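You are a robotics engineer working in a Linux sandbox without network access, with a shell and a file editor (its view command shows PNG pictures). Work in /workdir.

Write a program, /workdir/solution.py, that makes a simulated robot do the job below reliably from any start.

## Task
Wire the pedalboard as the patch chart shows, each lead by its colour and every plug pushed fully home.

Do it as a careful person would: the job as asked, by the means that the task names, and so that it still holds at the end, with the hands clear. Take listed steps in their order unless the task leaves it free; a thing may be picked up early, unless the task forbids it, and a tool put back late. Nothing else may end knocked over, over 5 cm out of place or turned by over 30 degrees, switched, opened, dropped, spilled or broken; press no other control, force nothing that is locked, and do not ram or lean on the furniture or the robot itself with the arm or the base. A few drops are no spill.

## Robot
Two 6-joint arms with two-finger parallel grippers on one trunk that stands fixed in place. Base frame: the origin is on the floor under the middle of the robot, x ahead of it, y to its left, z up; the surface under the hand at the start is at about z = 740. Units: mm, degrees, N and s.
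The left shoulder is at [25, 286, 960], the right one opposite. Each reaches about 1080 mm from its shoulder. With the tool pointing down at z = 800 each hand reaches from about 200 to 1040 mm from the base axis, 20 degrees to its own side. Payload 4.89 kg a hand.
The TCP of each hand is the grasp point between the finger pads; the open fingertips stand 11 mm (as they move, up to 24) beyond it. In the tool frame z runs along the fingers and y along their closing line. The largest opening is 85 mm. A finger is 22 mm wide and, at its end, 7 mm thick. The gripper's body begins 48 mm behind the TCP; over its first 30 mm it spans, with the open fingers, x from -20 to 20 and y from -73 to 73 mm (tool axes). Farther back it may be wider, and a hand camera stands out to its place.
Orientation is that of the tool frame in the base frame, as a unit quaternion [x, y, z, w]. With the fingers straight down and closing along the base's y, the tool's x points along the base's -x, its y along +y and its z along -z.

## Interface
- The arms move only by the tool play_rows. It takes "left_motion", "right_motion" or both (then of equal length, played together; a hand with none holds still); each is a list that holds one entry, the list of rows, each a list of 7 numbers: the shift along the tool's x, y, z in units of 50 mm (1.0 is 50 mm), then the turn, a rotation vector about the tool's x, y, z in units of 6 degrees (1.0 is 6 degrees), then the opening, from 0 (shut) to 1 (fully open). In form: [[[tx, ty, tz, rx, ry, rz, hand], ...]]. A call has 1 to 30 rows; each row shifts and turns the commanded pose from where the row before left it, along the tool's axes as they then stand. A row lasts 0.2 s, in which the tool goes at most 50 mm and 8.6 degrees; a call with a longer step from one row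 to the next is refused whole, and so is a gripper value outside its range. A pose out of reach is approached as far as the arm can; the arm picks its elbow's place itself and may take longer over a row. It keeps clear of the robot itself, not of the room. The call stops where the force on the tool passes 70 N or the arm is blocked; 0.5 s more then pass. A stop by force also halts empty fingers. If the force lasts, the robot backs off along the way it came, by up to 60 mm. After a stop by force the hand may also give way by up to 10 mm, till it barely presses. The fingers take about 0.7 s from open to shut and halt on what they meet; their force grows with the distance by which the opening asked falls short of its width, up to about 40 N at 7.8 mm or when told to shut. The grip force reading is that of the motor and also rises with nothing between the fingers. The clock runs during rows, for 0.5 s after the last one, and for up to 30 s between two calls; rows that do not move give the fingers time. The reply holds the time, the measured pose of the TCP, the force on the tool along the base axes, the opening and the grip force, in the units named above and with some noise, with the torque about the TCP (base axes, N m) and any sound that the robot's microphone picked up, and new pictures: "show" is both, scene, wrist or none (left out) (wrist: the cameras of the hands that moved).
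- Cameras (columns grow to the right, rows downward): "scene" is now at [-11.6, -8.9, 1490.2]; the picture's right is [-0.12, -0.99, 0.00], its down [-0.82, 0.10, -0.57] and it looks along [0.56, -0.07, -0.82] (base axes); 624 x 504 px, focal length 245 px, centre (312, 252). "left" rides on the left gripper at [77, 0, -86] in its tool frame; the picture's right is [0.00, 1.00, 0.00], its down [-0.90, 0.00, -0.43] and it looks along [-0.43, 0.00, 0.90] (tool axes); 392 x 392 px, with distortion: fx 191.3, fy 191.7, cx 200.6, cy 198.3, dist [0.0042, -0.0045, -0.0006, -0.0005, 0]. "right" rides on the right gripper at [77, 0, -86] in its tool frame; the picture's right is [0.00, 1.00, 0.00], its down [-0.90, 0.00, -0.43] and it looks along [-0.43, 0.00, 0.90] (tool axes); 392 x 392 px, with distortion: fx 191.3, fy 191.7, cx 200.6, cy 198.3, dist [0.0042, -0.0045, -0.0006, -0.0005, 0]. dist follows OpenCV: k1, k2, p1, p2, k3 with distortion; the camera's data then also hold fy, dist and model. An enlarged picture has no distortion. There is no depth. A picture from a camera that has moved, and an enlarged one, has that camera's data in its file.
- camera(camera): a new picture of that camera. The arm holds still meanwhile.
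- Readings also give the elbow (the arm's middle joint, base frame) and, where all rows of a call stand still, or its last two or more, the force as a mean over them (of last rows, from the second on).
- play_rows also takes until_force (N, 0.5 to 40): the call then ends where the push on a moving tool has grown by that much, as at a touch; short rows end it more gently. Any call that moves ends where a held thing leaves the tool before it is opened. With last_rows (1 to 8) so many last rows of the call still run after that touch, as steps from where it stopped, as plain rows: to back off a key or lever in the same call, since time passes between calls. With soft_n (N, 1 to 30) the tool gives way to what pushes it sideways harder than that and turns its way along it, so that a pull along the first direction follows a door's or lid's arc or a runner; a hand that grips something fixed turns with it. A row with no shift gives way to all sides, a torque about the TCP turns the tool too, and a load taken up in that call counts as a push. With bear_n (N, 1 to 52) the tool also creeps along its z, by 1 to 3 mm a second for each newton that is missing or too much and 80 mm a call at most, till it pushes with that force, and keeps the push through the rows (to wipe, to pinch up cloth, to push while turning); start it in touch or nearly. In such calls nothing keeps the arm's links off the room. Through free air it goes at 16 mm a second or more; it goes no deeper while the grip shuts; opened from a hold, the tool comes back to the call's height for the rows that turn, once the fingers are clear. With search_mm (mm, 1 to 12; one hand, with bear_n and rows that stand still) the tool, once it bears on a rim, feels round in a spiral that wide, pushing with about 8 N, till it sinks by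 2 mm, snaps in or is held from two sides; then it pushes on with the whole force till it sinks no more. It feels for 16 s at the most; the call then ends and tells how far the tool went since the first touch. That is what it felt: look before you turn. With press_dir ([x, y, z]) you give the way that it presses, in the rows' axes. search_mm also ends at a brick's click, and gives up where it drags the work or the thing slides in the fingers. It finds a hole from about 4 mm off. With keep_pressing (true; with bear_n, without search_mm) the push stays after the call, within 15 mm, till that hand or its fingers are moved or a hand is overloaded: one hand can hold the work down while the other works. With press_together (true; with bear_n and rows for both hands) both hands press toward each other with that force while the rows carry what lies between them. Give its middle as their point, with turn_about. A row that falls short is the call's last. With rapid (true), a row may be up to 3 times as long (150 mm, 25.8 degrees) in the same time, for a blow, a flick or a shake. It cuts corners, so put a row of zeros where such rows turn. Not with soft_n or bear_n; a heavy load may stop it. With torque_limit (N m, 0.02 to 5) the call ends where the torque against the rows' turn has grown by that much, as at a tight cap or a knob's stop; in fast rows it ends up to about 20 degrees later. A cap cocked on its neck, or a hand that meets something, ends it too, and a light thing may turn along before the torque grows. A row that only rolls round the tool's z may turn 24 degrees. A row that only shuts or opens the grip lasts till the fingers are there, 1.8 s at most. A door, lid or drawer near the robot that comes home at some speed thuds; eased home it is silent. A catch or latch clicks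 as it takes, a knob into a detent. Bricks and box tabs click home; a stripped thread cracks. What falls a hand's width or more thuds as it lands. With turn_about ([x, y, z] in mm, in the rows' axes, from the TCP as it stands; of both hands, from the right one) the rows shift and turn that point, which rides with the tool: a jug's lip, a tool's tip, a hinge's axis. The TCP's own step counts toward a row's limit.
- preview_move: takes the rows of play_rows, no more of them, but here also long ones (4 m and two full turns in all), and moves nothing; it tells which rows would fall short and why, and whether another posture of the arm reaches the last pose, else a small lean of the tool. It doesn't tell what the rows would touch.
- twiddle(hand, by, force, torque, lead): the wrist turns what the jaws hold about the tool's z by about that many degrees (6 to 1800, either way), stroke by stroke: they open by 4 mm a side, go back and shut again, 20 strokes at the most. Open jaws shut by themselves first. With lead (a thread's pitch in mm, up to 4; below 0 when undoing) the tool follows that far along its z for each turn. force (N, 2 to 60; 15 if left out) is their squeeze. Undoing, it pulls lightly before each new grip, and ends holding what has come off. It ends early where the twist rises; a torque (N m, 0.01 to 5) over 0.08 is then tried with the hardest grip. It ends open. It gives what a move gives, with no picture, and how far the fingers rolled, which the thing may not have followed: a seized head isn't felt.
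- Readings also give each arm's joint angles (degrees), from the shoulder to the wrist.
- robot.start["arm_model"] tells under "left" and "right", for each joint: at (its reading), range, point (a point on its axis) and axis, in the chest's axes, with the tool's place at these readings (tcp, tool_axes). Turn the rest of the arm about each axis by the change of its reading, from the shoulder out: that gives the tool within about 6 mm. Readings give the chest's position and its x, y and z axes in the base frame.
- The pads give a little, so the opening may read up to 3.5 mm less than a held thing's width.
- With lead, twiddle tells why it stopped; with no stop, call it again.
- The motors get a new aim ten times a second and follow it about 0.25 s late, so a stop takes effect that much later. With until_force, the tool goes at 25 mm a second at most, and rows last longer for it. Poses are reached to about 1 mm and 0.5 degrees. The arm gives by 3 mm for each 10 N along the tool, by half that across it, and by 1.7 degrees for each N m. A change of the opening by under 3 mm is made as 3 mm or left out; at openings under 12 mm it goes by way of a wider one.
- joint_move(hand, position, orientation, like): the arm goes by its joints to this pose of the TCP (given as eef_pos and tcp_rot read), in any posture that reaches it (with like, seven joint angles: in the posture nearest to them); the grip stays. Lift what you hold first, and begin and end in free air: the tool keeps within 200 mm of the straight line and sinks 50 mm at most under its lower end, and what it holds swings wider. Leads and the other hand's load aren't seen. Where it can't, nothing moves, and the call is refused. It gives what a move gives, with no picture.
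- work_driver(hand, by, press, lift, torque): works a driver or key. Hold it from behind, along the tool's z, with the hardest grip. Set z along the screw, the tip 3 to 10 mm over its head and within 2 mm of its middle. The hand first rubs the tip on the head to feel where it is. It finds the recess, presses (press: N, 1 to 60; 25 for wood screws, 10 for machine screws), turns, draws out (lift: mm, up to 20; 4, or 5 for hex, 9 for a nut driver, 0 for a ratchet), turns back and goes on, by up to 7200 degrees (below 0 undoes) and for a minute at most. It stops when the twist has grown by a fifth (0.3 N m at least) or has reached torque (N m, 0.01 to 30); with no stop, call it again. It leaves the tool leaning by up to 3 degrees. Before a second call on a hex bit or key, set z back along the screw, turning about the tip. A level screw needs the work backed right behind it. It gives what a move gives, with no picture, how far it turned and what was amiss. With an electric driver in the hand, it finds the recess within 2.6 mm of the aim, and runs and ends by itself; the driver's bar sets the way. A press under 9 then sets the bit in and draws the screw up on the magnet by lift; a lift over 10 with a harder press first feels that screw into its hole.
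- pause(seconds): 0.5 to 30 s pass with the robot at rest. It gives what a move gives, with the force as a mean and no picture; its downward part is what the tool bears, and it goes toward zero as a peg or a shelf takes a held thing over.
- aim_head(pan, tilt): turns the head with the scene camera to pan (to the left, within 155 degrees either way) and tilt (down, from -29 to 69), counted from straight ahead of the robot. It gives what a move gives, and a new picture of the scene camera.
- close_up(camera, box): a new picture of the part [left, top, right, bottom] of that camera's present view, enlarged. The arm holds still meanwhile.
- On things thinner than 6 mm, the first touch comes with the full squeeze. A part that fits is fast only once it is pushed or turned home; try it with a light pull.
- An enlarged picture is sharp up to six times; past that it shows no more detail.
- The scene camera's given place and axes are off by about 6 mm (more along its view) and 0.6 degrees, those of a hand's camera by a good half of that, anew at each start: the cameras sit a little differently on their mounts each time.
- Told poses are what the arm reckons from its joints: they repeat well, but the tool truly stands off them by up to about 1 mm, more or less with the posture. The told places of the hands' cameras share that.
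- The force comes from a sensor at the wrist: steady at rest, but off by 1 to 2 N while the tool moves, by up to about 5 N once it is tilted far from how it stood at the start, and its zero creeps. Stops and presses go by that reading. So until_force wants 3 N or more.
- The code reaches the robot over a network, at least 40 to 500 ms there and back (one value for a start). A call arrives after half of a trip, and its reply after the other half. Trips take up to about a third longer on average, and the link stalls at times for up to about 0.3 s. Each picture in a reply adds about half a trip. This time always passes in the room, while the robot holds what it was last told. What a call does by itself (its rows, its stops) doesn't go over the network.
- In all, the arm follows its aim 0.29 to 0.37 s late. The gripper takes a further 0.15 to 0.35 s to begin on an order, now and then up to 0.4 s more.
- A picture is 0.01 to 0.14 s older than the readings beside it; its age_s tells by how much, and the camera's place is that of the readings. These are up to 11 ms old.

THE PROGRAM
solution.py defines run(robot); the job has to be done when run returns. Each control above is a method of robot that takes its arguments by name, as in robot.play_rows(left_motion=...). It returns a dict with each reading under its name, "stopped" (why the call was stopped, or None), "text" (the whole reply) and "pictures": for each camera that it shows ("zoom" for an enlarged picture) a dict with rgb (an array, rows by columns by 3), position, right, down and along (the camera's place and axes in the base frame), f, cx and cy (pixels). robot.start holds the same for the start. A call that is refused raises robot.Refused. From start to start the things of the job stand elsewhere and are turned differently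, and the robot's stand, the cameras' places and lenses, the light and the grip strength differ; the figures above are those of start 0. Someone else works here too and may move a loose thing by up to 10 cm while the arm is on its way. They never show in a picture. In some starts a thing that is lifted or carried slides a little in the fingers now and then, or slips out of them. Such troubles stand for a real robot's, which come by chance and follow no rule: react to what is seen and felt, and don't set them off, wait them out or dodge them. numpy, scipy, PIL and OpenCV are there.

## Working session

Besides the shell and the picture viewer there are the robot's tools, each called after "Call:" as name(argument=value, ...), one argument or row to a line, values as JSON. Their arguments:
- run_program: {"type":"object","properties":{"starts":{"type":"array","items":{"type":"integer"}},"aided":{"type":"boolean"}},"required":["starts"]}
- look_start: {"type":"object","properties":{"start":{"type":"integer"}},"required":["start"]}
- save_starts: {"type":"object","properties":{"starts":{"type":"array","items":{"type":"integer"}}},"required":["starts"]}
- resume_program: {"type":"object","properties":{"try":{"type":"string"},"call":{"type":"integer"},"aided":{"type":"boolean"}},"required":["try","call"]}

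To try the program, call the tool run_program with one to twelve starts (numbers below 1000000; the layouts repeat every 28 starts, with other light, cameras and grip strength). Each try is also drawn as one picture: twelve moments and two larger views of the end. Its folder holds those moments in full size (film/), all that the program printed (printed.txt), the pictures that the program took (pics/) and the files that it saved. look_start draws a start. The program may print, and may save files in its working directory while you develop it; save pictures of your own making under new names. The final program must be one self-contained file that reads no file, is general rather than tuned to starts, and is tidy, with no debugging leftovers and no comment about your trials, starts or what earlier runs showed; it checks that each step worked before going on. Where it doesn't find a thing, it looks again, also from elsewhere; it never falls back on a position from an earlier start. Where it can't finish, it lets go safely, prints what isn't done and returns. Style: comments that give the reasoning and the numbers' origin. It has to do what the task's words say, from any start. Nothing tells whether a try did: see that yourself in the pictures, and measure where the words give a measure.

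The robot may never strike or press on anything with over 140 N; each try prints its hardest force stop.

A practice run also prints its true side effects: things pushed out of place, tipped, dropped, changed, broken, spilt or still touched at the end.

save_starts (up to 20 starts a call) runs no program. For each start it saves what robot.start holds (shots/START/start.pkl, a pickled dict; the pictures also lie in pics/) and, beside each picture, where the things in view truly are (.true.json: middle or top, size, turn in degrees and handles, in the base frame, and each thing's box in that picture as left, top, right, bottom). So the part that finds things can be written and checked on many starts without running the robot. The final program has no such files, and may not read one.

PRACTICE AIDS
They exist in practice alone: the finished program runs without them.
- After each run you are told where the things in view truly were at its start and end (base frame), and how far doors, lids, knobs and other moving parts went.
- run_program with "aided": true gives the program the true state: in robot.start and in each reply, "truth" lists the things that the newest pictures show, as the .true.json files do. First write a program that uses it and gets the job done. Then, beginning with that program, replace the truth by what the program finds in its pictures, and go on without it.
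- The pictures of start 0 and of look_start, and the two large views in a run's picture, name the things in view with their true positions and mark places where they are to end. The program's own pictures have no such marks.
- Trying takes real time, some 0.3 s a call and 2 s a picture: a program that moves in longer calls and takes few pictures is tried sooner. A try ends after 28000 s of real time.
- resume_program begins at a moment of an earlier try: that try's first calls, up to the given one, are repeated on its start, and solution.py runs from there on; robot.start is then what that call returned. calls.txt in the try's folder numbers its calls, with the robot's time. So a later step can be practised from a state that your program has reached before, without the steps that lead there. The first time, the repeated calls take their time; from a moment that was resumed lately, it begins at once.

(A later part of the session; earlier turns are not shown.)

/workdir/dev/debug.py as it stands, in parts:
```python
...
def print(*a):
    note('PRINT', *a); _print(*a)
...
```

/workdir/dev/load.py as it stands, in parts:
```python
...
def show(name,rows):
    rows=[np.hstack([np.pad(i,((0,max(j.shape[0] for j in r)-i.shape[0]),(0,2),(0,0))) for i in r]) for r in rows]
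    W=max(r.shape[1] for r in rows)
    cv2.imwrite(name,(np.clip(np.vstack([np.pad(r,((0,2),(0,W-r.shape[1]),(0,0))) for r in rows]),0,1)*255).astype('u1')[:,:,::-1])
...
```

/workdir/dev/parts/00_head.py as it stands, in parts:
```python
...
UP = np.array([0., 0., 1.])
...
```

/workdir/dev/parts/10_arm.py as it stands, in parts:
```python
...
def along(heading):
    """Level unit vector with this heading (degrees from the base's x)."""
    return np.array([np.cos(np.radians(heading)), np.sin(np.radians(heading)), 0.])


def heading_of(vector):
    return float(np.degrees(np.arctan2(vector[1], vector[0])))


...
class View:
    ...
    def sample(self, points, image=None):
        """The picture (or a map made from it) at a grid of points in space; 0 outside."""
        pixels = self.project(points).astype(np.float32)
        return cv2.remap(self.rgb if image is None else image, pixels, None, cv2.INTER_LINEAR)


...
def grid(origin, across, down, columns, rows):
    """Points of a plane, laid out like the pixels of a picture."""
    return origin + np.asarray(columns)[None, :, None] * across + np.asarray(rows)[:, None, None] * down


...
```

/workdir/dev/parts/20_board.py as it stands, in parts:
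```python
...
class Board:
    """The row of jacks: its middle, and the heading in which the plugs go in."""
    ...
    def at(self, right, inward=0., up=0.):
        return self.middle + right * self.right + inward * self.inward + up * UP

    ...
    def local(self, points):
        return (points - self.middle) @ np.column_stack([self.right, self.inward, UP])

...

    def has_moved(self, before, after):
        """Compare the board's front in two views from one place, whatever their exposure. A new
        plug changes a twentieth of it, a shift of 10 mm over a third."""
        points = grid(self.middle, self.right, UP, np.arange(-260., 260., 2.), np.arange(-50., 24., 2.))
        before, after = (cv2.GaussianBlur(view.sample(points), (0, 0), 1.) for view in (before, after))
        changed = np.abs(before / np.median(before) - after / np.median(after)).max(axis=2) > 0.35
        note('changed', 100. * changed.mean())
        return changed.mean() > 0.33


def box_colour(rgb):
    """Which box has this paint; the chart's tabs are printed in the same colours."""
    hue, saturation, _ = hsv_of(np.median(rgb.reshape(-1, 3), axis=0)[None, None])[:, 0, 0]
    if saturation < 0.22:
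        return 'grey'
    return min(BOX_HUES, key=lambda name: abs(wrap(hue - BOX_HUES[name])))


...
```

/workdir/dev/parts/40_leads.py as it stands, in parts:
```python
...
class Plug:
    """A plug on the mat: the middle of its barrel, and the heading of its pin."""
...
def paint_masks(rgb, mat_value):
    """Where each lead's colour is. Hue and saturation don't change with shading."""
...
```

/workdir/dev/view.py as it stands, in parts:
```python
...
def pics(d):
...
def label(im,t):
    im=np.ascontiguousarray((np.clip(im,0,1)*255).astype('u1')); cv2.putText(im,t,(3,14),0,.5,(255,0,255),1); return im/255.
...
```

```bash
cd /workdir/dev && cat parts/45_close.py parts/50_grasp.py old/parts_v1/45_close.py t_p2.py t_pitch.py debug.py traced.py res.py build.sh sub.py load.py hand.py view.py
```

```text
def plug_shift(view, plug, reach=9.):
    """Find a plug close to its supposed place, seen from behind and above, by the contrast across
    its boot's outline. Returns how far ahead and to the left it is seen; None if no plug of that
    colour is there."""
    ahead = along(plug.heading)
    left = np.cross(view.place - plug.middle, ahead)
    left /= np.linalg.norm(left)
    axes = np.array([ahead, left, np.cross(ahead, left)])

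    def ring(station, radius, angles):
        """Points round the plug's axis, on both sides; angle 0 faces the camera."""
        angles = np.radians(np.r_[angles, np.negative(angles)])
        return np.column_stack([np.full_like(angles, station), radius * np.sin(angles), radius * np.cos(angles)])

    def colours(spots, shifts):
        return view.sample(plug.middle + (shifts[:, None] + spots) @ axes)

    def contrast(outer, inner, shifts):
        """Relative to the brightness, so that it counts the same in the hand's shadow."""
        outer, inner = colours(outer, shifts), colours(inner, shifts)
        return (outer - inner) / (outer.max(axis=2) + inner.max(axis=2) + 0.1)[..., None]

    # The black boot is 8 mm thick at the barrel and 6 at its end; all round it is lighter.
    boot = [np.vstack([ring(-plug.SHOULDER, 4. + side, np.arange(5., 90., 10.)), ring(-17., 3.6 + side, [90.]),
                       ring(-19., 3.4 + side, [90.]), ring(-21., 3.3 + side, [90.]),
                       ring(plug.BOOT - side * 1.5, 2.8, [10., 30.])]) for side in (0.9, -0.9)]
    shifts = np.array(list(itertools.product(np.arange(-reach, reach, 0.25), np.arange(-4., 4.1, 0.25), [0.])))
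    score = contrast(*boot, shifts).max(axis=2).mean(axis=1)
    weight = np.maximum(score - 0.9 * score.max(), 0.)
    if score.max() < 0.2:
        return None
    rear = weight @ shifts / weight.sum()
    barrel = colours(np.vstack([ring(station, 7., [10., 25.]) for station in np.arange(-11., 10., 2.)]), rear[None])
    if paint_masks(barrel, 0.3 * np.median(barrel.max(axis=2)))[plug.colour].mean() < 0.4:
        return None
    return rear[:2]


# ---------------------------------------------------------------- planning a grasp

# A finger is 22 mm wide and 7 mm thick at its end. Nearly shut, the fingers touch the bench when
# the TCP is 24.7 mm over it.
FINGER_WIDTH, FINGER_END, FINGER_REACH = 22., 7., 24.7
# Higher up they thicken into the knuckles: heights over the tips, and the thickness there.
FINGER_PROFILE = (0., 10., 14., 25., 50., 70.), (7., 7., 13., 14., 32., 42.)


def tool_pose(tips, heading, lean):
    """The tool's pose that has the middle of the fingertips at this point."""
    return tips - FINGER_REACH * tool_axes(heading, lean)[:, 2], heading, lean


def tips_on(plug, lean):
    """Where the fingertips take a lying plug: their lowest corner 1 mm over the mat, and their
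    front 4 mm behind the barrel's shoulder, which is to go right up to the jack."""
    cosine, sine = np.cos(np.radians(lean)), np.sin(np.radians(lean))
    return plug.at(plug.SHOULDER - 4. - FINGER_WIDTH / 2. * cosine, 0., 1. + FINGER_WIDTH / 2. * sine - plug.RADIUS)


def hand_points(tips, heading, lean, sideways, heights):
    """Points of the hand, across the fingers' width, at these distances from the fingertips."""
    x, y, z = tool_axes(heading, lean).T
    spots = np.array(list(itertools.product(np.linspace(-0.5, 0.5, 7) * FINGER_WIDTH, sideways, heights)))
    return tips + spots @ np.array([x, y, -z])


def hand_outline(tips, heading, lean, opening):
    """Points that fill the lowest 70 mm of the hand; the rest passes over the pedals."""
    x, y, z = tool_axes(heading, lean).T
    spots = np.array(list(itertools.product((-12., 0., 12.), np.linspace(-1., 1., 13), np.arange(0., 71., 5.))))
    spots[:, 1] *= opening / 2. + np.interp(spots[:, 2], *FINGER_PROFILE)
    return tips + spots @ np.array([x, y, -z])


def room_around(mask):
    """Distance from the mask in pixels, below zero inside it."""
    outside, inside = (cv2.distanceTransform(part.astype(np.uint8), cv2.DIST_L2, 5) for part in (~mask, mask))
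    return np.minimum(np.where(mask, 0.5 - inside, outside - 0.5), 1000.)


class Clutter:
    """What is in the fingers' way round a plug and its cable: things on the mat, and the cables of
    plugged leads (the raised colours), which arch over it."""

    def __init__(self, top, plug, neighbours, raised, plugged):
        self.top, self.plug, self.plugged = top, plug, plugged
        self.cable = top.cable(plug)
        line = top.pixels(np.array([plug.middle] + [stretch.middle for stretch in self.cable]))
        own = cv2.polylines(np.zeros(top.seen.shape, np.uint8), [np.round(line).astype(np.int32)], False, 1, 9) > 0
        own |= plug.room_at(top.points) < 2.5
        # Pins mirror the mat, so other plugs count by their outlines rather than by their looks.
        others = np.min([np.full(own.shape, np.inf)] + [other.room_at(top.points) for other in neighbours], axis=0)
        cables = {colour: paint & ~(own & (colour == plug.colour)) & (others > 2.5) for colour, paint in top.paint.items()}
        self.arch_room = room_around(np.any([np.zeros_like(own)] + [cables[colour] for colour in raised], axis=0))
        things = cv2.morphologyEx((~top.mat & ~own & (others > 2.5)).astype(np.uint8), cv2.MORPH_OPEN, np.ones((3, 3)))
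        self.room = np.minimum(room_around((things > 0) & (self.arch_room > 3.)), others)
        over_pin = plug.at(*np.array(list(itertools.product(np.arange(16., 45., 3.), (-7., 7.), (0., 20., 40.)))).T)
        self.pin_covered = top.sample(np.any(list(cables.values()), axis=0) & ~own, over_pin).max() > 0.5


class Grasp:
    """How to get the fingers down on both sides of a plug, or of a stretch of its cable.

    An arching cable that is caught between the fingers would be carried along. So where one is
    near, the fingers come down shut beside it, slide to just over the barrel, and push it away as
    they open."""

    def __init__(self, clutter, thing, lean):
        self.thing, self.lean = thing, lean
        self.tips = tips_on(thing, lean)
        top, heading = clutter.top, thing.heading
        faces, self.room = [], np.inf
        for side in (1., -1.):
            # 5 mm beside the barrel is plenty; with less room the finger goes into the middle of it.
            plays = np.arange(5., -1.6, -0.5)
            rooms = [min(play, top.sample(clutter.room, hand_points(
                self.tips, heading, lean, side * (thing.RADIUS + play + np.linspace(0., FINGER_END, 4)), [4.])).min())
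                for play in plays]
            faces.append(thing.RADIUS + plays[np.argmax(rooms)])
            self.room = min(self.room, max(rooms))
        # Under 12 mm the gripper would go by way of a wider opening.
        self.opening, self.aside = max(sum(faces), 12.), (faces[0] - faces[1]) / 2. * along(heading + 90.)

        def arch_room(shift, half_width):
            sideways, heights = np.linspace(-half_width, half_width, 13), np.arange(12., 55., 7.)
            return top.sample(clutter.arch_room, hand_points(self.tips + shift, heading, lean, sideways, heights)).min()

        self.entry = None
        if arch_room(self.aside, self.opening / 2. + FINGER_END) < 3.:
            shifts = [thing.at(ahead, left) - thing.middle
                      for ahead, left in itertools.product(np.arange(-30., 31., 6.), np.arange(-30., 31., 2.))]
            shifts.sort(key=lambda shift: 0.05 * np.linalg.norm(shift) - min(arch_room(shift, FINGER_END), 4.))
            shut = hand_outline(self.tips + 16. * UP, heading, lean, 0.)
            self.entry = next((shift for shift in shifts if top.board.clearance(shut + shift, clutter.plugged) > 3.), None)


def plug_shift(view, plug, reach=9.):
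    """Find a plug close to its supposed place, seen from behind and above, by the contrast across
    its outline. Returns how far ahead its rear end and its shoulder are seen, and how far to the
    left; None if no plug of that colour is there."""
    ahead = along(plug.heading)
    left = np.cross(view.place - plug.middle, ahead)
    left /= np.linalg.norm(left)
    axes = np.array([ahead, left, np.cross(ahead, left)])

    def ring(station, radius, angles):
        """Points round the plug's axis, on both sides; angle 0 faces the camera."""
        angles = np.radians(np.r_[angles, np.negative(angles)])
        return np.column_stack([np.full_like(angles, station), radius * np.sin(angles), radius * np.cos(angles)])

    def colours(spots, shifts):
        return view.sample(plug.middle + (shifts[:, None] + spots) @ axes)

    def contrast(outer, inner, shifts):
        """Relative to the brightness, so that it counts the same in the hand's shadow."""
        outer, inner = colours(outer, shifts), colours(inner, shifts)
        return (outer - inner) / (outer.max(axis=2) + inner.max(axis=2) + 0.1)[..., None]

    # The black boot is 8 mm thick at the barrel and 6 at its end; all round it is lighter.
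    boot = [np.vstack([ring(-plug.SHOULDER, 4. + side, np.arange(5., 90., 10.)), ring(-17., 3.6 + side, [90.]),
                       ring(-19., 3.4 + side, [90.]), ring(-21., 3.3 + side, [90.]),
                       ring(plug.BOOT - side * 1.5, 2.8, [10., 30.])]) for side in (0.9, -0.9)]
    shifts = np.array(list(itertools.product(np.arange(-reach, reach, 0.25), np.arange(-4., 4.1, 0.25), [0.])))
    score = contrast(*boot, shifts).max(axis=2).mean(axis=1)
    weight = np.maximum(score - 0.9 * score.max(), 0.)
    if score.max() < 0.2:
        return None
    rear = weight @ shifts / weight.sum()
    barrel = colours(np.vstack([ring(station, 7., [10., 25.]) for station in np.arange(-11., 10., 2.)]), rear[None])
    if paint_masks(barrel, 0.3 * np.median(barrel.max(axis=2)))[plug.colour].mean() < 0.4:
        return None

    shoulder = [ring(plug.SHOULDER + side, 7., np.arange(5., 60., 7.)) for side in (1., -1.)]
    shifts = rear + np.outer(np.arange(-6., 6., 0.1), [1., 0., 0.])
    score = np.sqrt(np.linalg.norm(contrast(*shoulder, shifts), axis=2)).mean(axis=1)
    weight = np.maximum(score - 0.9 * score.max(), 0.)
    return np.array([rear[0], weight @ shifts[:, 0] / weight.sum(), rear[1]])
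exec(open("load.py").read())
D=pickle.load(open('H.pkl','rb'))
def measure(view,plug):
    ahead = along(plug.heading); left = np.cross(view.place - plug.middle, ahead); left /= np.linalg.norm(left)
    axes = np.array([ahead, left, np.cross(ahead, left)])
    def ring(station, radius, angles):
        angles = np.radians(np.r_[angles, np.negative(angles)])
        return np.column_stack([np.full_like(angles, station), radius * np.sin(angles), radius * np.cos(angles)])
    def colours(spots, shifts): return view.sample(plug.middle + (shifts[:, None] + spots) @ axes)
    def contrast(outer, inner, shifts):
        outer, inner = colours(outer, shifts), colours(inner, shifts)
        return (outer - inner) / (outer.max(axis=2) + inner.max(axis=2) + 0.1)[..., None]
    r=plug_shift(view,plug)
    if r is None: return None
    rear=np.r_[r,0]
    sh=[ring(13+s,7.,np.arange(5,60,7.)) for s in (1,-1)]
    shifts=rear+np.outer(np.arange(-7,6,.1),[1,0,0])
    sc=np.sqrt(np.linalg.norm(contrast(*sh,shifts),axis=2)).mean(1); w=np.maximum(sc-.9*sc.max(),0)
    d1=w@shifts[:,0]/w.sum()-r[0]
    strip=view.sample(plug.middle+grid(rear,np.array([0,1.,0]),np.array([1.,0,0]),np.arange(-12,12,.25),np.arange(62,-32,-.25))@axes)
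    return r,d1,strip
out=[];rows=[]
for x in D:
    p=Plug(x['tr']['name'].split()[0],x['tips']+2*along(x['hd'])+(6.3-11*np.sin(np.radians(x['lean'])))*UP,x['hd'])
    m=measure(x['v'],p)
    if m is None: print('none',x['id']); continue
    x['d1']=m[1]; x['strip']=m[2]
    true=np.array(x['tr']['centre'])-9*along(x['hd'])+9*np.sin(np.radians(90-x['tr']['tilt']))*UP
    rows.append((x['tr']['tilt'],m[1],x['lean'],x['second'],(true-p.middle)[2],list(LEAD_HUES).index(p.colour) if p.colour!='white' else 4))
    if abs(x['tr']['tilt']-90)>2: print(x['id'],p.colour,x['tr']['tilt'],'h %.1f d1 %.1f'%(rows[-1][4],m[1]),m[0])
R=np.array(rows,float); ok=abs(R[:,0]-90)<=1
for c in range(5):
  for s in (0,1):
    k=ok&(R[:,5]==c)&(R[:,3]==s)&(R[:,2]<6); print(c,s,k.sum(),'%.2f %.2f'%(R[k,1].mean(),R[k,1].std()),R[k,1].min().round(1),R[k,1].max().round(1))
k=ok&(R[:,2]>=6); print(np.c_[R[k,2],R[k,1],R[k,0]].round(1).tolist())
sel=[x for x in D if 'strip' in x and x['second']]
sel=[x for x in sel if abs(x['tr']['tilt']-90)>2]+[x for x in sel if abs(x['tr']['tilt']-90)<=2][::2]
out=[label(np.clip(x['strip']*1.5,0,1),'%d'%x['tr']['tilt']) for x in sel]
show('t.png',[out[i:i+19] for i in range(0,len(out),19)])
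exec(open("view.py").read().split("if __name__")[0])
D=[]
for d in sorted(glob.glob('/workdir/runs/009_start*')+glob.glob('/workdir/runs/01[1-9]_start*')):
    if not os.path.exists(d+'/log.pkl'): continue
    for i,w,v,b,bench,plugged,e in pics(d):
        if v.rgb.shape[1]>400 or not ('check_hold' in w or w[2:4]==['look','plug_in']): continue
        r=e['reply']; tcp=np.array(r['right_eef_pos']); R=Rotation.from_quat(r['right_tcp_rot']).as_matrix(); hd=heading_of(R[:,1])-90
        tips=tcp+24.7*R[:,2]; lean=np.degrees(np.arctan2(R[:,2]@along(hd),-R[2,2]))
        tr=min([t for t in r.get('truth',[]) if 'plug' in t['name']],key=lambda t:np.linalg.norm(t['centre']-tips),default=None)
        if not tr or np.linalg.norm(tr['centre']-tips)>25: continue
        D.append(dict(id='%s#%d'%(d[-11:].replace('start','').strip('/'),i),v=v,tips=tips,hd=hd,lean=lean,tr=tr,second=tips[2]>765,bench=bench))
pickle.dump(D,open('H.pkl','wb')); print(len(D))
print([(x['id'],x['tr']['tilt'],x['tr']['yaw']) for x in D if abs(x['tr']['tilt']-90)>2])


# ======== practice logging (not part of the final program)
import pickle as _pk, sys as _sys, traceback as _tb, time as _time
np.set_printoptions(suppress=True, precision=1, linewidth=200)
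_LOG, _TXT, _T = [], open('log.txt', 'w'), [0.]
def _fmt(x):
    if isinstance(x, (float, np.floating)): return '%.1f' % x
    if isinstance(x, (tuple, list)): return '(' + ' '.join(map(_fmt, x)) + ')'
    if isinstance(x, Plug): return '%s@%s/%.0f/%.2f' % (x.colour, _W[0].board.local(x.middle)[:2].round(), wrap(x.heading - _W[0].board.heading), x.score)
    if isinstance(x, Grasp): return 'Grasp(%s lean %.0f room %.1f open %.1f aside %.1f entry %s)' % (_fmt(x.thing), x.lean, x.room, x.opening, np.linalg.norm(x.aside), None if x.entry is None else x.entry.round())
    if isinstance(x, (TopView, View, Board)): return type(x).__name__
    return str(x)
def note(*a):
    _TXT.write('%6.1f #%d ' % (_T[0], len(_LOG)) + ' '.join(map(_fmt, a)) + '\n'); _TXT.flush()
_print = print
def print(*a):
    note('PRINT', *a); _print(*a)
_W = []
def _trace(cls, name):
    f = getattr(cls, name)
    def g(self, *a, **k):
        if not _W: _W.append(self)
        r = f(self, *a, **k); note(name, '->', r); return r
    setattr(cls, name, g)
for _n in TRACED:
    if hasattr(Wiring, _n): _trace(Wiring, _n)
class _Proxy:
    def __init__(s, robot): s.r, s.start, s.Refused = robot, robot.start, robot.Refused
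    def __getattr__(s, name):
        def call(**k):
            r = getattr(s.r, name)(**k); _T[0] = r.get('t', _T[0])
            fr, where = _sys._getframe(1), []
            while fr and fr.f_code.co_name != 'run':
                if fr.f_code.co_name not in ('g', 'play', '<lambda>'): where.append('%s:%d' % (fr.f_code.co_name, fr.f_lineno))
                fr = fr.f_back
            w = _W[0] if _W else None
            keep = {a: b for a, b in r.items() if not a.startswith('left')}
            if 'zoom' in r.get('pictures', {}):
                z = dict(r['pictures']['zoom']); z['rgb'] = cv2.imencode('.png', z['rgb'])[1]; keep['pictures'] = {'zoom': z}
            else: keep['pictures'] = {}
            _LOG.append(dict(name=name, args=k, where=where, reply=keep, state=w and w.board and (w.board.middle, w.board.heading, w.eye.mount, w.bench, set(w.plugged))))
            if name == 'play_rows' and 'right_motion' in k:
                extra = [l[:70] for l in r['text'].split('\n') if l.startswith(('heard', 'stopped'))]
                p = np.array(r['right_eef_pos'])
                note('   ', '<'.join(where[:3]), w.board.local(p) if w and w.board else p, 'F', np.array(r['right_wrist_force']) @ (np.column_stack([w.board.right, w.board.inward, UP]) if w and w.board else np.eye(3)), 'gap', r['right_finger_gap'], *extra)
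            return r
        return call
_run = run
def run(robot):
    try: _run(_Proxy(robot))
    except Exception: note(_tb.format_exc()); _print(_tb.format_exc()[-600:])
    finally:
        note('cpu', _time.process_time()); _pk.dump(_LOG, open('log.pkl', 'wb'))
TRACED = ['measure_board','feel_bench','find_plugs','choose']
# res.py RUN [starts]: the short story of each try
import sys,glob,re,os
for d in sorted(glob.glob('/workdir/runs/%s_start*'%sys.argv[1]),key=lambda d:int(d.split('start')[-1])):
    if sys.argv[2:] and d.split('start')[-1] not in sys.argv[2:]: continue
    print('==',os.path.basename(d)); line=''
    if not os.path.exists(d+'/log.txt'): continue
    for l in open(d+'/log.txt'):
        m=re.match(r' *([0-9.]+) #(\d+) (.*)',l)
        if not m: print(l.rstrip()[:200]); continue
        t,n,s=m.groups(); w=s.split()
        if s.startswith('    ') or w[0] in('find_plugs','feel_bench'): continue
        if w[0]=='choose': print(line) if line else 0; line='#%s %s'%(n,s[10:].strip('()'))
        elif w[0]=='changed': line+=' ch%s'%w[1] if float(w[1])>20 else ''
        elif w[0]=='grasp':
            g=re.search(r'lean (\S+) room (\S+) .* entry (.*)\) covered (\w+)',s)
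            line+=' | '+('L%s r%s%s%s'%(g[1],g[2],'' if g[3]=='None' else ' E',' cov' if g[4]=='True' else '') if g else 'nograsp')
        elif w[0]=='in': line+=' h'+(re.search(r'\[.*\]',s)[0].replace(' ',',').replace(',,',',').replace('[,','[') if '[' in s else 'None')
        elif w[0]=='jack': line+=' j(%s,%s)'%(w[3],w[4])
        elif w[0]=='push':
            if not (w[1]=='9.0' and w[2]=='True'): line+=' p%s%s%s d%s F%s'%(w[1][:-2],'' if w[2]=='True' else '!','S' if w[4]=='True' else '',w[6],w[8])
        elif w[0]=='check': print(line); line='#%s %s'%(n,s)
        else: line+=' <%s>'%s[:110].replace('PRINT ','').replace('Setback: ','!! ')
    print(line,' t=',t)
#!/bin/bash
# build.sh [final]
cd /workdir/dev
if [ "$1" = final ]; then cat parts/*.py | grep -v '^ *note(' > ../solution.py
else (cat parts/*.py; echo; cat traced.py debug.py) > ../solution.py; fi
python -m pyflakes ../solution.py 2>/dev/null; python -c "import ast;ast.parse(open('/workdir/solution.py').read())"; wc -l ../solution.py
def sub(f,a,b):
    f='/workdir/dev/parts/'+f+'.py' if '.' not in f else f
    s=open(f).read(); assert s.count(a)==1,(f,a,s.count(a)); open(f,'w').write(s.replace(a,b))
import glob, pickle, os, sys, time
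for _f in sorted(glob.glob('/workdir/dev/parts/*.py')): exec(compile(open(_f).read(),_f,'exec'))
np.set_printoptions(suppress=True,linewidth=200,precision=2)
def show(name,rows):
    rows=[np.hstack([np.pad(i,((0,max(j.shape[0] for j in r)-i.shape[0]),(0,2),(0,0))) for i in r]) for r in rows]
    W=max(r.shape[1] for r in rows)
    cv2.imwrite(name,(np.clip(np.vstack([np.pad(r,((0,2),(0,W-r.shape[1]),(0,0))) for r in rows]),0,1)*255).astype('u1')[:,:,::-1])
def note(*a): pass
# hand.py RUN_START lo hi : in-hand pictures with truth relative to the fingertips
exec(open("view.py").read().split("if __name__")[0])
out=[]
for spec in sys.argv[1:]:
    d,lo,hi=spec.split(':'); d='/workdir/runs/'+d.replace('_','_start')
    for i,w,v,b,bench,plugged,e in pics(d):
        if not int(lo)<=i<=int(hi) or v.rgb.shape[1]>400 or 'look_down' in w or 'sight_jacks' in w: continue
        r=e['reply']; tcp=np.array(r['right_eef_pos']); R=Rotation.from_quat(r['right_tcp_rot']).as_matrix(); hd=heading_of(R[:,1])-90
        tips=tcp+24.7*R[:,2]
        tr=min([t for t in r.get('truth',[]) if 'plug' in t['name']],key=lambda t:np.linalg.norm(t['centre']-tips),default=None)
        if tr: 
            m=np.array(tr['centre'])-9*along(hd)
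            print(spec[:6],i,w[2],tr['name'].split()[0],'z',tr['centre'][2],'tilt',tr['tilt'],'from tips',np.array([(m-tips)@x for x in (along(hd),along(hd+90),UP)]).round(1))
        out.append(label(cv2.resize(v.rgb[::-1,::-1],None,fx=.8,fy=.8,interpolation=cv2.INTER_AREA),'%s #%d'%(d.split('start')[-1],i)))
show('/workdir/dev/t.png',[out[i:i+6] for i in range(0,len(out),6)])
# view.py RUNDIR kind [first last]   kind: survey | hover | hand | all
exec(open("/workdir/dev/load.py").read())
def pics(d):
    L=pickle.load(open(d+'/log.pkl','rb'))
    for i,e in enumerate(L):
        if 'right_eef_pos' in e['reply']: last=e['reply']
        else: e['reply']={**last,**e['reply']}
        z=e['reply']['pictures'].get('zoom')
        if z is None or not e['state']: continue
        z=dict(z); z['rgb']=cv2.imdecode(z['rgb'],1)
        mid,hd,mount,bench,plugged=e['state']
        yield i+1,[w.split(':')[0] for w in e['where']],View(z,mount),Board(mid,hd),bench,plugged,e
def label(im,t):
    im=np.ascontiguousarray((np.clip(im,0,1)*255).astype('u1')); cv2.putText(im,t,(3,14),0,.5,(255,0,255),1); return im/255.
if __name__=='__main__':
    out=[]; kind=sys.argv[1]
    for spec in sys.argv[2:]:
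      d,*rng=spec.split(':'); d='/workdir/runs/'+d.replace('_','_start'); lo,hi=(map(int,rng) if rng else (0,9999))
      for i,w,v,b,bench,plugged,e in pics(d):
        if not lo<=i<=hi: continue
        k='survey' if ('look_down' in w or w[:3]==['picture','survey','work'] or w[:2]==['picture','survey']) else 'hover' if ('plan_grasp' in w or 'hover' in w or 'look_over' in w) else 'head' if v.rgb.shape[1]>400 else 'hand'
        if k!=kind and kind!='all' or k=='head': continue
        if k=='survey': im=v.sample(grid(b.at(0,0,-37),b.right,-b.inward,np.arange(-380,380,1.6),np.arange(-70,340,1.6)))
        else: im=cv2.resize(v.rgb[::-1,::-1],None,fx=.8,fy=.8,interpolation=cv2.INTER_AREA) if 0 else cv2.resize(v.rgb[::-1],None,fx=.8,fy=.8,interpolation=cv2.INTER_AREA)[:,::-1]
        out.append(label(im,'%s #%d'%(d.split('start')[-1],i)))
    n=4 if kind in('survey','all') else 6
    show('/workdir/dev/t.png',[out[i:i+n] for i in range(0,len(out),n)])
```

```bash
cd /workdir/dev && cp -r parts old/parts_v2 && cat > parts/45_close.py <<'EOF'


def plug_shift(view, plug, reach=9.):
    """Find a plug close to its supposed place, seen from behind and above, by the contrast across
    its outline. Returns how far ahead its boot is seen, how far to the left, and how much longer
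    than it is its barrel seems; None if no plug of that colour is there."""
    ahead = along(plug.heading)
    left = np.cross(view.place - plug.middle, ahead)
    left /= np.linalg.norm(left)
    axes = np.array([ahead, left, np.cross(ahead, left)])

    def ring(station, radius, angles):
        """Points round the plug's axis, on both sides; angle 0 faces the camera."""
        angles = np.radians(np.r_[angles, np.negative(angles)])
        return np.column_stack([np.full_like(angles, station), radius * np.sin(angles), radius * np.cos(angles)])

    def colours(spots, shifts):
        return view.sample(plug.middle + (shifts[:, None] + spots) @ axes)

    def contrast(outer, inner, shifts):
        """Relative to the brightness, so that it counts the same in the hand's shadow."""
        outer, inner = colours(outer, shifts), colours(inner, shifts)
        return (outer - inner) / (outer.max(axis=2) + inner.max(axis=2) + 0.1)[..., None]

    def peak(shifts, score):
        weight = np.maximum(score - 0.9 * score.max(), 0.)
        return weight @ shifts / weight.sum()

    # The black boot is 8 mm thick at the barrel and 6 at its end; all round it is lighter.
    boot = [np.vstack([ring(-plug.SHOULDER, 4. + side, np.arange(5., 90., 10.)), ring(-17., 3.6 + side, [90.]),
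                       ring(-19., 3.4 + side, [90.]), ring(-21., 3.3 + side, [90.]),
                       ring(plug.BOOT - side * 1.5, 2.8, [10., 30.])]) for side in (0.9, -0.9)]
    shifts = np.array(list(itertools.product(np.arange(-reach, reach, 0.25), np.arange(-4., 4.1, 0.25), [0.])))
    score = contrast(*boot, shifts).max(axis=2).mean(axis=1)
    if score.max() < 0.2:
        return None
    rear = peak(shifts, score)
    barrel = colours(np.vstack([ring(station, 7., [10., 25.]) for station in np.arange(-11., 10., 2.)]), rear[None])
    if paint_masks(barrel, 0.3 * np.median(barrel.max(axis=2)))[plug.colour].mean() < 0.4:
        return None
    shoulder = [ring(plug.SHOULDER + side, plug.RADIUS, np.arange(5., 60., 7.)) for side in (1., -1.)]
    shifts = rear + np.outer(np.arange(-7., 6., 0.1), [1., 0., 0.])
    front = peak(shifts, np.sqrt(np.linalg.norm(contrast(*shoulder, shifts), axis=2)).mean(axis=1))
    # Blur adds 0.2 mm to the barrel.
    return np.r_[rear[:2], front[0] - rear[0] - 0.2]


def plug_dip(view, plug, longer):
    """A stiff cable often tips a lying plug onto its pin; seen from behind, its barrel then seems
    shorter. Returns the dip (degrees; below zero if the pin points up), how much higher the plug's
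    middle lay for it, and how far ahead that alone makes the boot seem."""
    behind, over = ((plug.middle - view.place) @ axis for axis in (along(plug.heading), -UP))
    # It rocks on the barrel's rim, which lifts its middle by about 10 mm a radian.
    lift = -10. * np.sign(longer)
    # The boot is seen by edges about 17 mm behind the middle and 2 over it, the shoulder 13 ahead and 6 over.
    boot, shoulder = (up + (lift - ahead) * (behind + ahead) / (over - up) for ahead, up in ((-17., 2.), (13., 6.)))
    dip = longer / (shoulder - boot)
    return np.degrees(dip), lift * dip, boot * dip
EOF
cat > t_p3.py <<'EOF'
exec(open("load.py").read())
D=pickle.load(open('H.pkl','rb'))
rows=[]
for x in D:
    p=Plug(x['tr']['name'].split()[0],x['tips']+2*along(x['hd'])+(6.3-11*np.sin(np.radians(x['lean'])))*UP,x['hd'])
    s=plug_shift(x['v'],p)
    if s is None: print('none',x['id']); continue
    dip,h,b=plug_dip(x['v'],p,s[2])
    th=90-x['tr']['tilt']
    true=np.array(x['tr']['centre'])-9*along(x['hd'])+9*np.sin(np.radians(th))*UP
    est=p.at(s[0]-b,s[1],h); e=true-est
    rows.append((th,dip,x['lean'],x['second'],e@along(x['hd']),e[2]))
    if abs(th)>2 or abs(dip-th)>2: print(x['id'],p.colour,'2nd' if x['second'] else '1st','L%.0f'%x['lean'],'true',th,'est %.1f'%dip,'err ahead %.1f up %.1f'%rows[-1][4:])
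R=np.array(rows,float)
for s in (0,1):
    k=(R[:,3]==s)&(abs(R[:,0])<=2); print(s,k.sum(),(R[k,1]-R[k,0]).mean(),(R[k,1]-R[k,0]).std(),R[k,4:].mean(0),R[k,4:].std(0))
EOF
timeout 300 python t_p3.py
```

```text
009_0#165 blue 1st L0 true -3 est -2.0 err ahead -0.1 up 0.1
009_8#156 blue 1st L25 true 0 est 2.3 err ahead 4.9 up -1.7
009_8#158 blue 2nd L25 true 0 est 2.4 err ahead 5.7 up -1.6
009_8#194 white 1st L10 true 5 est 6.0 err ahead 3.2 up -0.2
009_8#196 white 2nd L10 true 5 est 4.7 err ahead 2.2 up 0.1
011_1#179 blue 1st L0 true 11 est 11.3 err ahead -1.5 up 2.9
011_1#181 blue 2nd L0 true 8 est 6.3 err ahead -1.9 up 2.8
011_12#166 white 1st L-1 true 3 est 2.1 err ahead 1.3 up 1.8
011_12#187 white 1st L-0 true 3 est -5.7 err ahead 3.3 up 0.9
011_12#189 white 2nd L-0 true 3 est 3.5 err ahead 1.8 up 1.8
011_22#34 yellow 1st L-0 true -3 est -2.7 err ahead -0.7 up -0.4
011_22#36 yellow 2nd L0 true -3 est -3.1 err ahead -0.9 up -0.3
011_22#53 yellow 1st L-0 true 8 est 9.3 err ahead -2.1 up -0.8
011_22#55 yellow 2nd L-0 true 8 est 8.3 err ahead -0.7 up -0.1
011_22#74 yellow 1st L0 true 7 est 8.0 err ahead -1.6 up -0.7
011_22#76 yellow 2nd L0 true 7 est 7.3 err ahead -1.0 up -0.1
011_22#131 red 1st L0 true -3 est -3.2 err ahead 0.5 up -0.3
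011_22#133 red 2nd L0 true -3 est -3.5 err ahead -1.3 up -0.7
011_22#149 red 1st L-0 true 7 est 7.2 err ahead -2.3 up -0.0
011_22#151 red 2nd L-0 true 7 est 6.2 err ahead -1.2 up -0.0
011_22#170 red 1st L-0 true 8 est 9.7 err ahead -1.6 up -1.3
011_22#172 red 2nd L-0 true 8 est 9.0 err ahead -0.1 up -0.8
011_22#279 white 1st L-0 true -10 est -10.2 err ahead -0.9 up 0.8
011_22#281 white 2nd L0 true -10 est -10.3 err ahead -1.1 up 0.1
011_22#318 white 1st L-1 true 14 est 14.3 err ahead -2.1 up 1.6
011_9#156 orange 1st L-0 true 8 est 8.6 err ahead -0.5 up 0.4
011_9#158 orange 2nd L-0 true 8 est 7.9 err ahead 0.4 up 0.9
0 79 0.30950823089786744 0.642841615503016 [ 0.92 -0.08] [1.1  0.69]
1 80 0.046267223334290855 0.6517741723204952 [ 1.   -0.02] [1.04 0.73]
```

```bash
cd /workdir/dev && cat > t_reg0.py <<'EOF'
exec(open("view.py").read().split("if __name__")[0])
out=[]
for d in ('011_start1','011_start12','009_start8'):
    S=[(i,v,b) for i,w,v,b,bench,plugged,e in pics('/workdir/runs/'+d) if v.rgb.shape[1]<=400 and ('survey' in w[:3]) and 'sight_jacks' not in w]
    print(d,len(S))
    if not S: continue
    for i,v,b in (S[0],S[-1]):
        out.append(label(v.sample(grid(b.at(0,0,22),b.right,-b.inward,np.arange(-300,300,1.),np.arange(-170,70,1.))),'%s %d'%(d,i)))
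show('t.png',[out[i:i+2] for i in range(0,len(out),2)])
EOF
timeout 300 python t_reg0.py
```

```text
011_start1 13
011_start12 27
009_start8 15
```

View /workdir/dev/t.png

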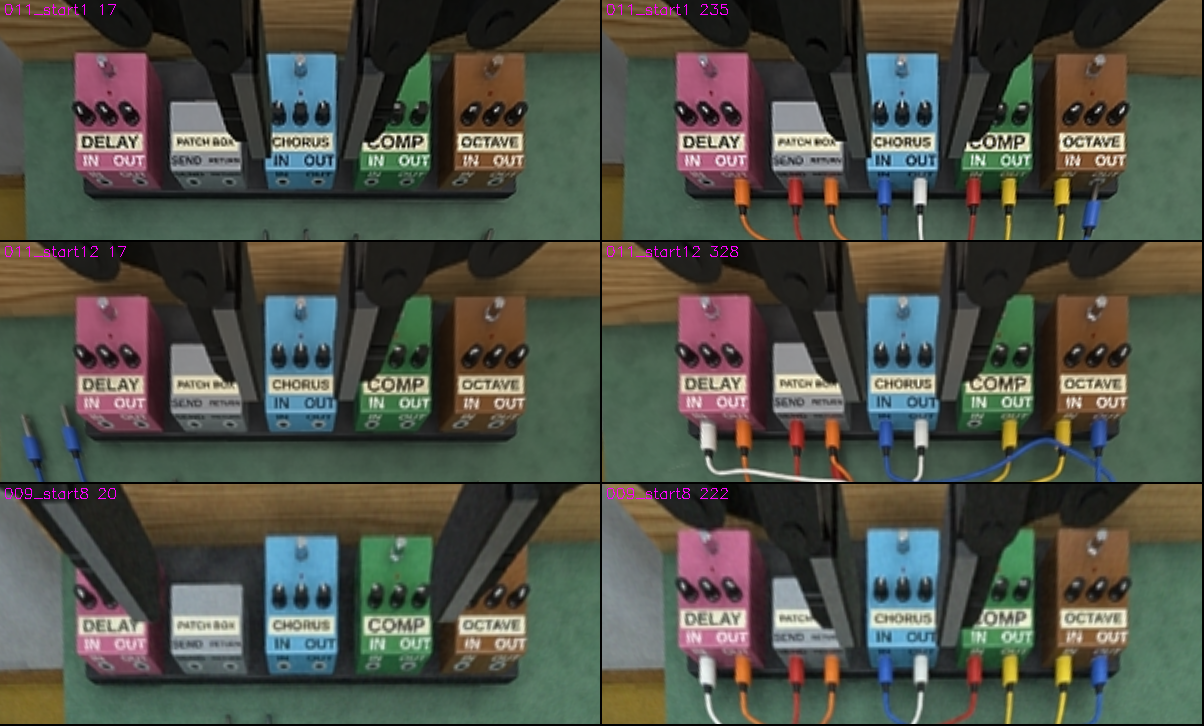

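```bash
cd /workdir/dev && python - <<'EOF'
from sub import sub
s=open('parts/20_board.py').read()
a=s.index('    def has_moved'); b=s.index('def box_colour')
s=s[:a]+'''    def end_pedals(self, view, margin=0.):
        """The labels and knobs of the two outer pedals, redrawn from above at 0.5 mm a pixel."""
        return [view.sample(grid(self.at(right, 30., 22.), self.right, self.inward, np.arange(-38. - margin, 38. + margin, 0.5),
                                 np.arange(-28. - margin, 28. + margin, 0.5))) for right in self.BOXES[[0, -1]]]

    def found_in(self, view, pedals):
        """The board where this view shows these two pedals; None if they aren't within 45 mm."""
        places, margin = [], 45.
        for right, pedal, around in zip(self.BOXES[[0, -1]], pedals, self.end_pedals(view, margin)):
            _, likeness, _, pixel = cv2.minMaxLoc(cv2.matchTemplate(around, pedal, cv2.TM_CCOEFF_NORMED))
            note('likeness', 100. * likeness)
            if likeness < 0.55:
                return None
            places.append(self.at(right + pixel[0] / 2. - margin, 30. + pixel[1] / 2. - margin))
        if abs(np.linalg.norm(places[1] - places[0]) - np.ptp(self.BOXES)) > 8.:
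            return None
        heading = heading_of(places[1] - places[0]) + 90.
        return Board(np.mean(places, axis=0) - 30. * along(heading), heading)


'''+s[b:]
open('parts/20_board.py','w').write(s)
EOF
cat > t_reg.py <<'EOF'
exec(open("view.py").read().split("if __name__")[0])
LK=[]
def note(*a): LK.append(a[1])
rng=np.random.default_rng(0)
for d in sorted(glob.glob('/workdir/runs/011_start*')):
    S=[(i,v,b,e) for i,w,v,b,bench,plugged,e in pics(d) if v.rgb.shape[1]<=400 and w[1:3]==['look_down','survey']]
    def truth(e):
        t={x['name']:np.array(x['centre']) for x in e['reply'].get('truth',[])}
        return t
    i,v,b0,e=S[0]; ref=b0.end_pedals(v); t0=truth(e)
    if d.endswith('t1'): print(list(t0))
    names=[n for n in t0 if 'DELAY' in n.upper() or 'OCTAVE' in n.upper()]
    err=[];mv=[];LK.clear();far=[]
    for i,v,b,e in S[1:]:
        f=b.found_in(v,ref); t=truth(e)
        if f is None: print('none',d,i); continue
        for n in names:
            if n in t:
                loc=b0.local(t0[n]); err.append(b0.local(f.at(*loc))[:2]-b0.local(t[n])[:2]); mv.append(np.linalg.norm(t[n]-t0[n]))
    lk=min(LK); LK.clear()
    for i,v,b,e in S[1:6]:
        g=Board(b.at(*rng.uniform(-25,25,2)),b.heading+rng.uniform(-5,5)); f=g.found_in(v,ref)
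        far.append(None if f is None else np.linalg.norm(f.middle-b.found_in(v,ref).middle).round(1))
    l2=min(LK); LK.clear()
    for i,v,b,e in S[1:8]:
        g=Board(b.at(rng.choice([-1,1])*rng.uniform(60,100),rng.uniform(-45,45)),b.heading+rng.uniform(-5,5)); f=g.found_in(v,ref); assert f is None
    print(d[-8:],len(S),'maxmove %.1f'%max(mv,default=0),'err',np.abs(err).max(0) if err else None,'like',round(lk),round(l2),'wrong',round(max(LK)),far)
EOF
timeout 500 python t_reg.py
```

```text
['red patch lead', 'red patch plug', 'yellow patch lead', 'yellow patch plug', 'blue patch lead', 'blue patch plug', 'white patch lead', 'white patch plug', 'orange patch lead', 'orange patch plug', 'pedalboard']
1_start1 13 maxmove 0.0 err None like 89 80 wrong 46 [np.float64(0.7), np.float64(0.6), np.float64(0.2), np.float64(0.9), np.float64(0.0)]
_start12 27 maxmove 0.0 err None like 98 89 wrong 78 [np.float64(0.1), np.float64(0.5), np.float64(0.4), np.float64(0.3), np.float64(0.3)]
_start15 12 maxmove 0.0 err None like 99 96 wrong 89 [np.float64(0.1), np.float64(0.3), np.float64(0.6), np.float64(0.6), np.float64(0.5)]
_start22 27 maxmove 0.0 err None like 96 92 wrong 77 [np.float64(0.3), np.float64(0.2), np.float64(0.1), np.float64(0.5), np.float64(0.1)]
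1_start3 11 maxmove 0.0 err None like 99 91 wrong 76 [np.float64(0.4), np.float64(0.5), np.float64(0.1), np.float64(0.3), np.float64(0.5)]
1_start9 13 maxmove 0.0 err None like 97 93 wrong 79 [np.float64(0.0), np.float64(0.5), np.float64(0.4), np.float64(0.4), np.float64(0.4)]
```

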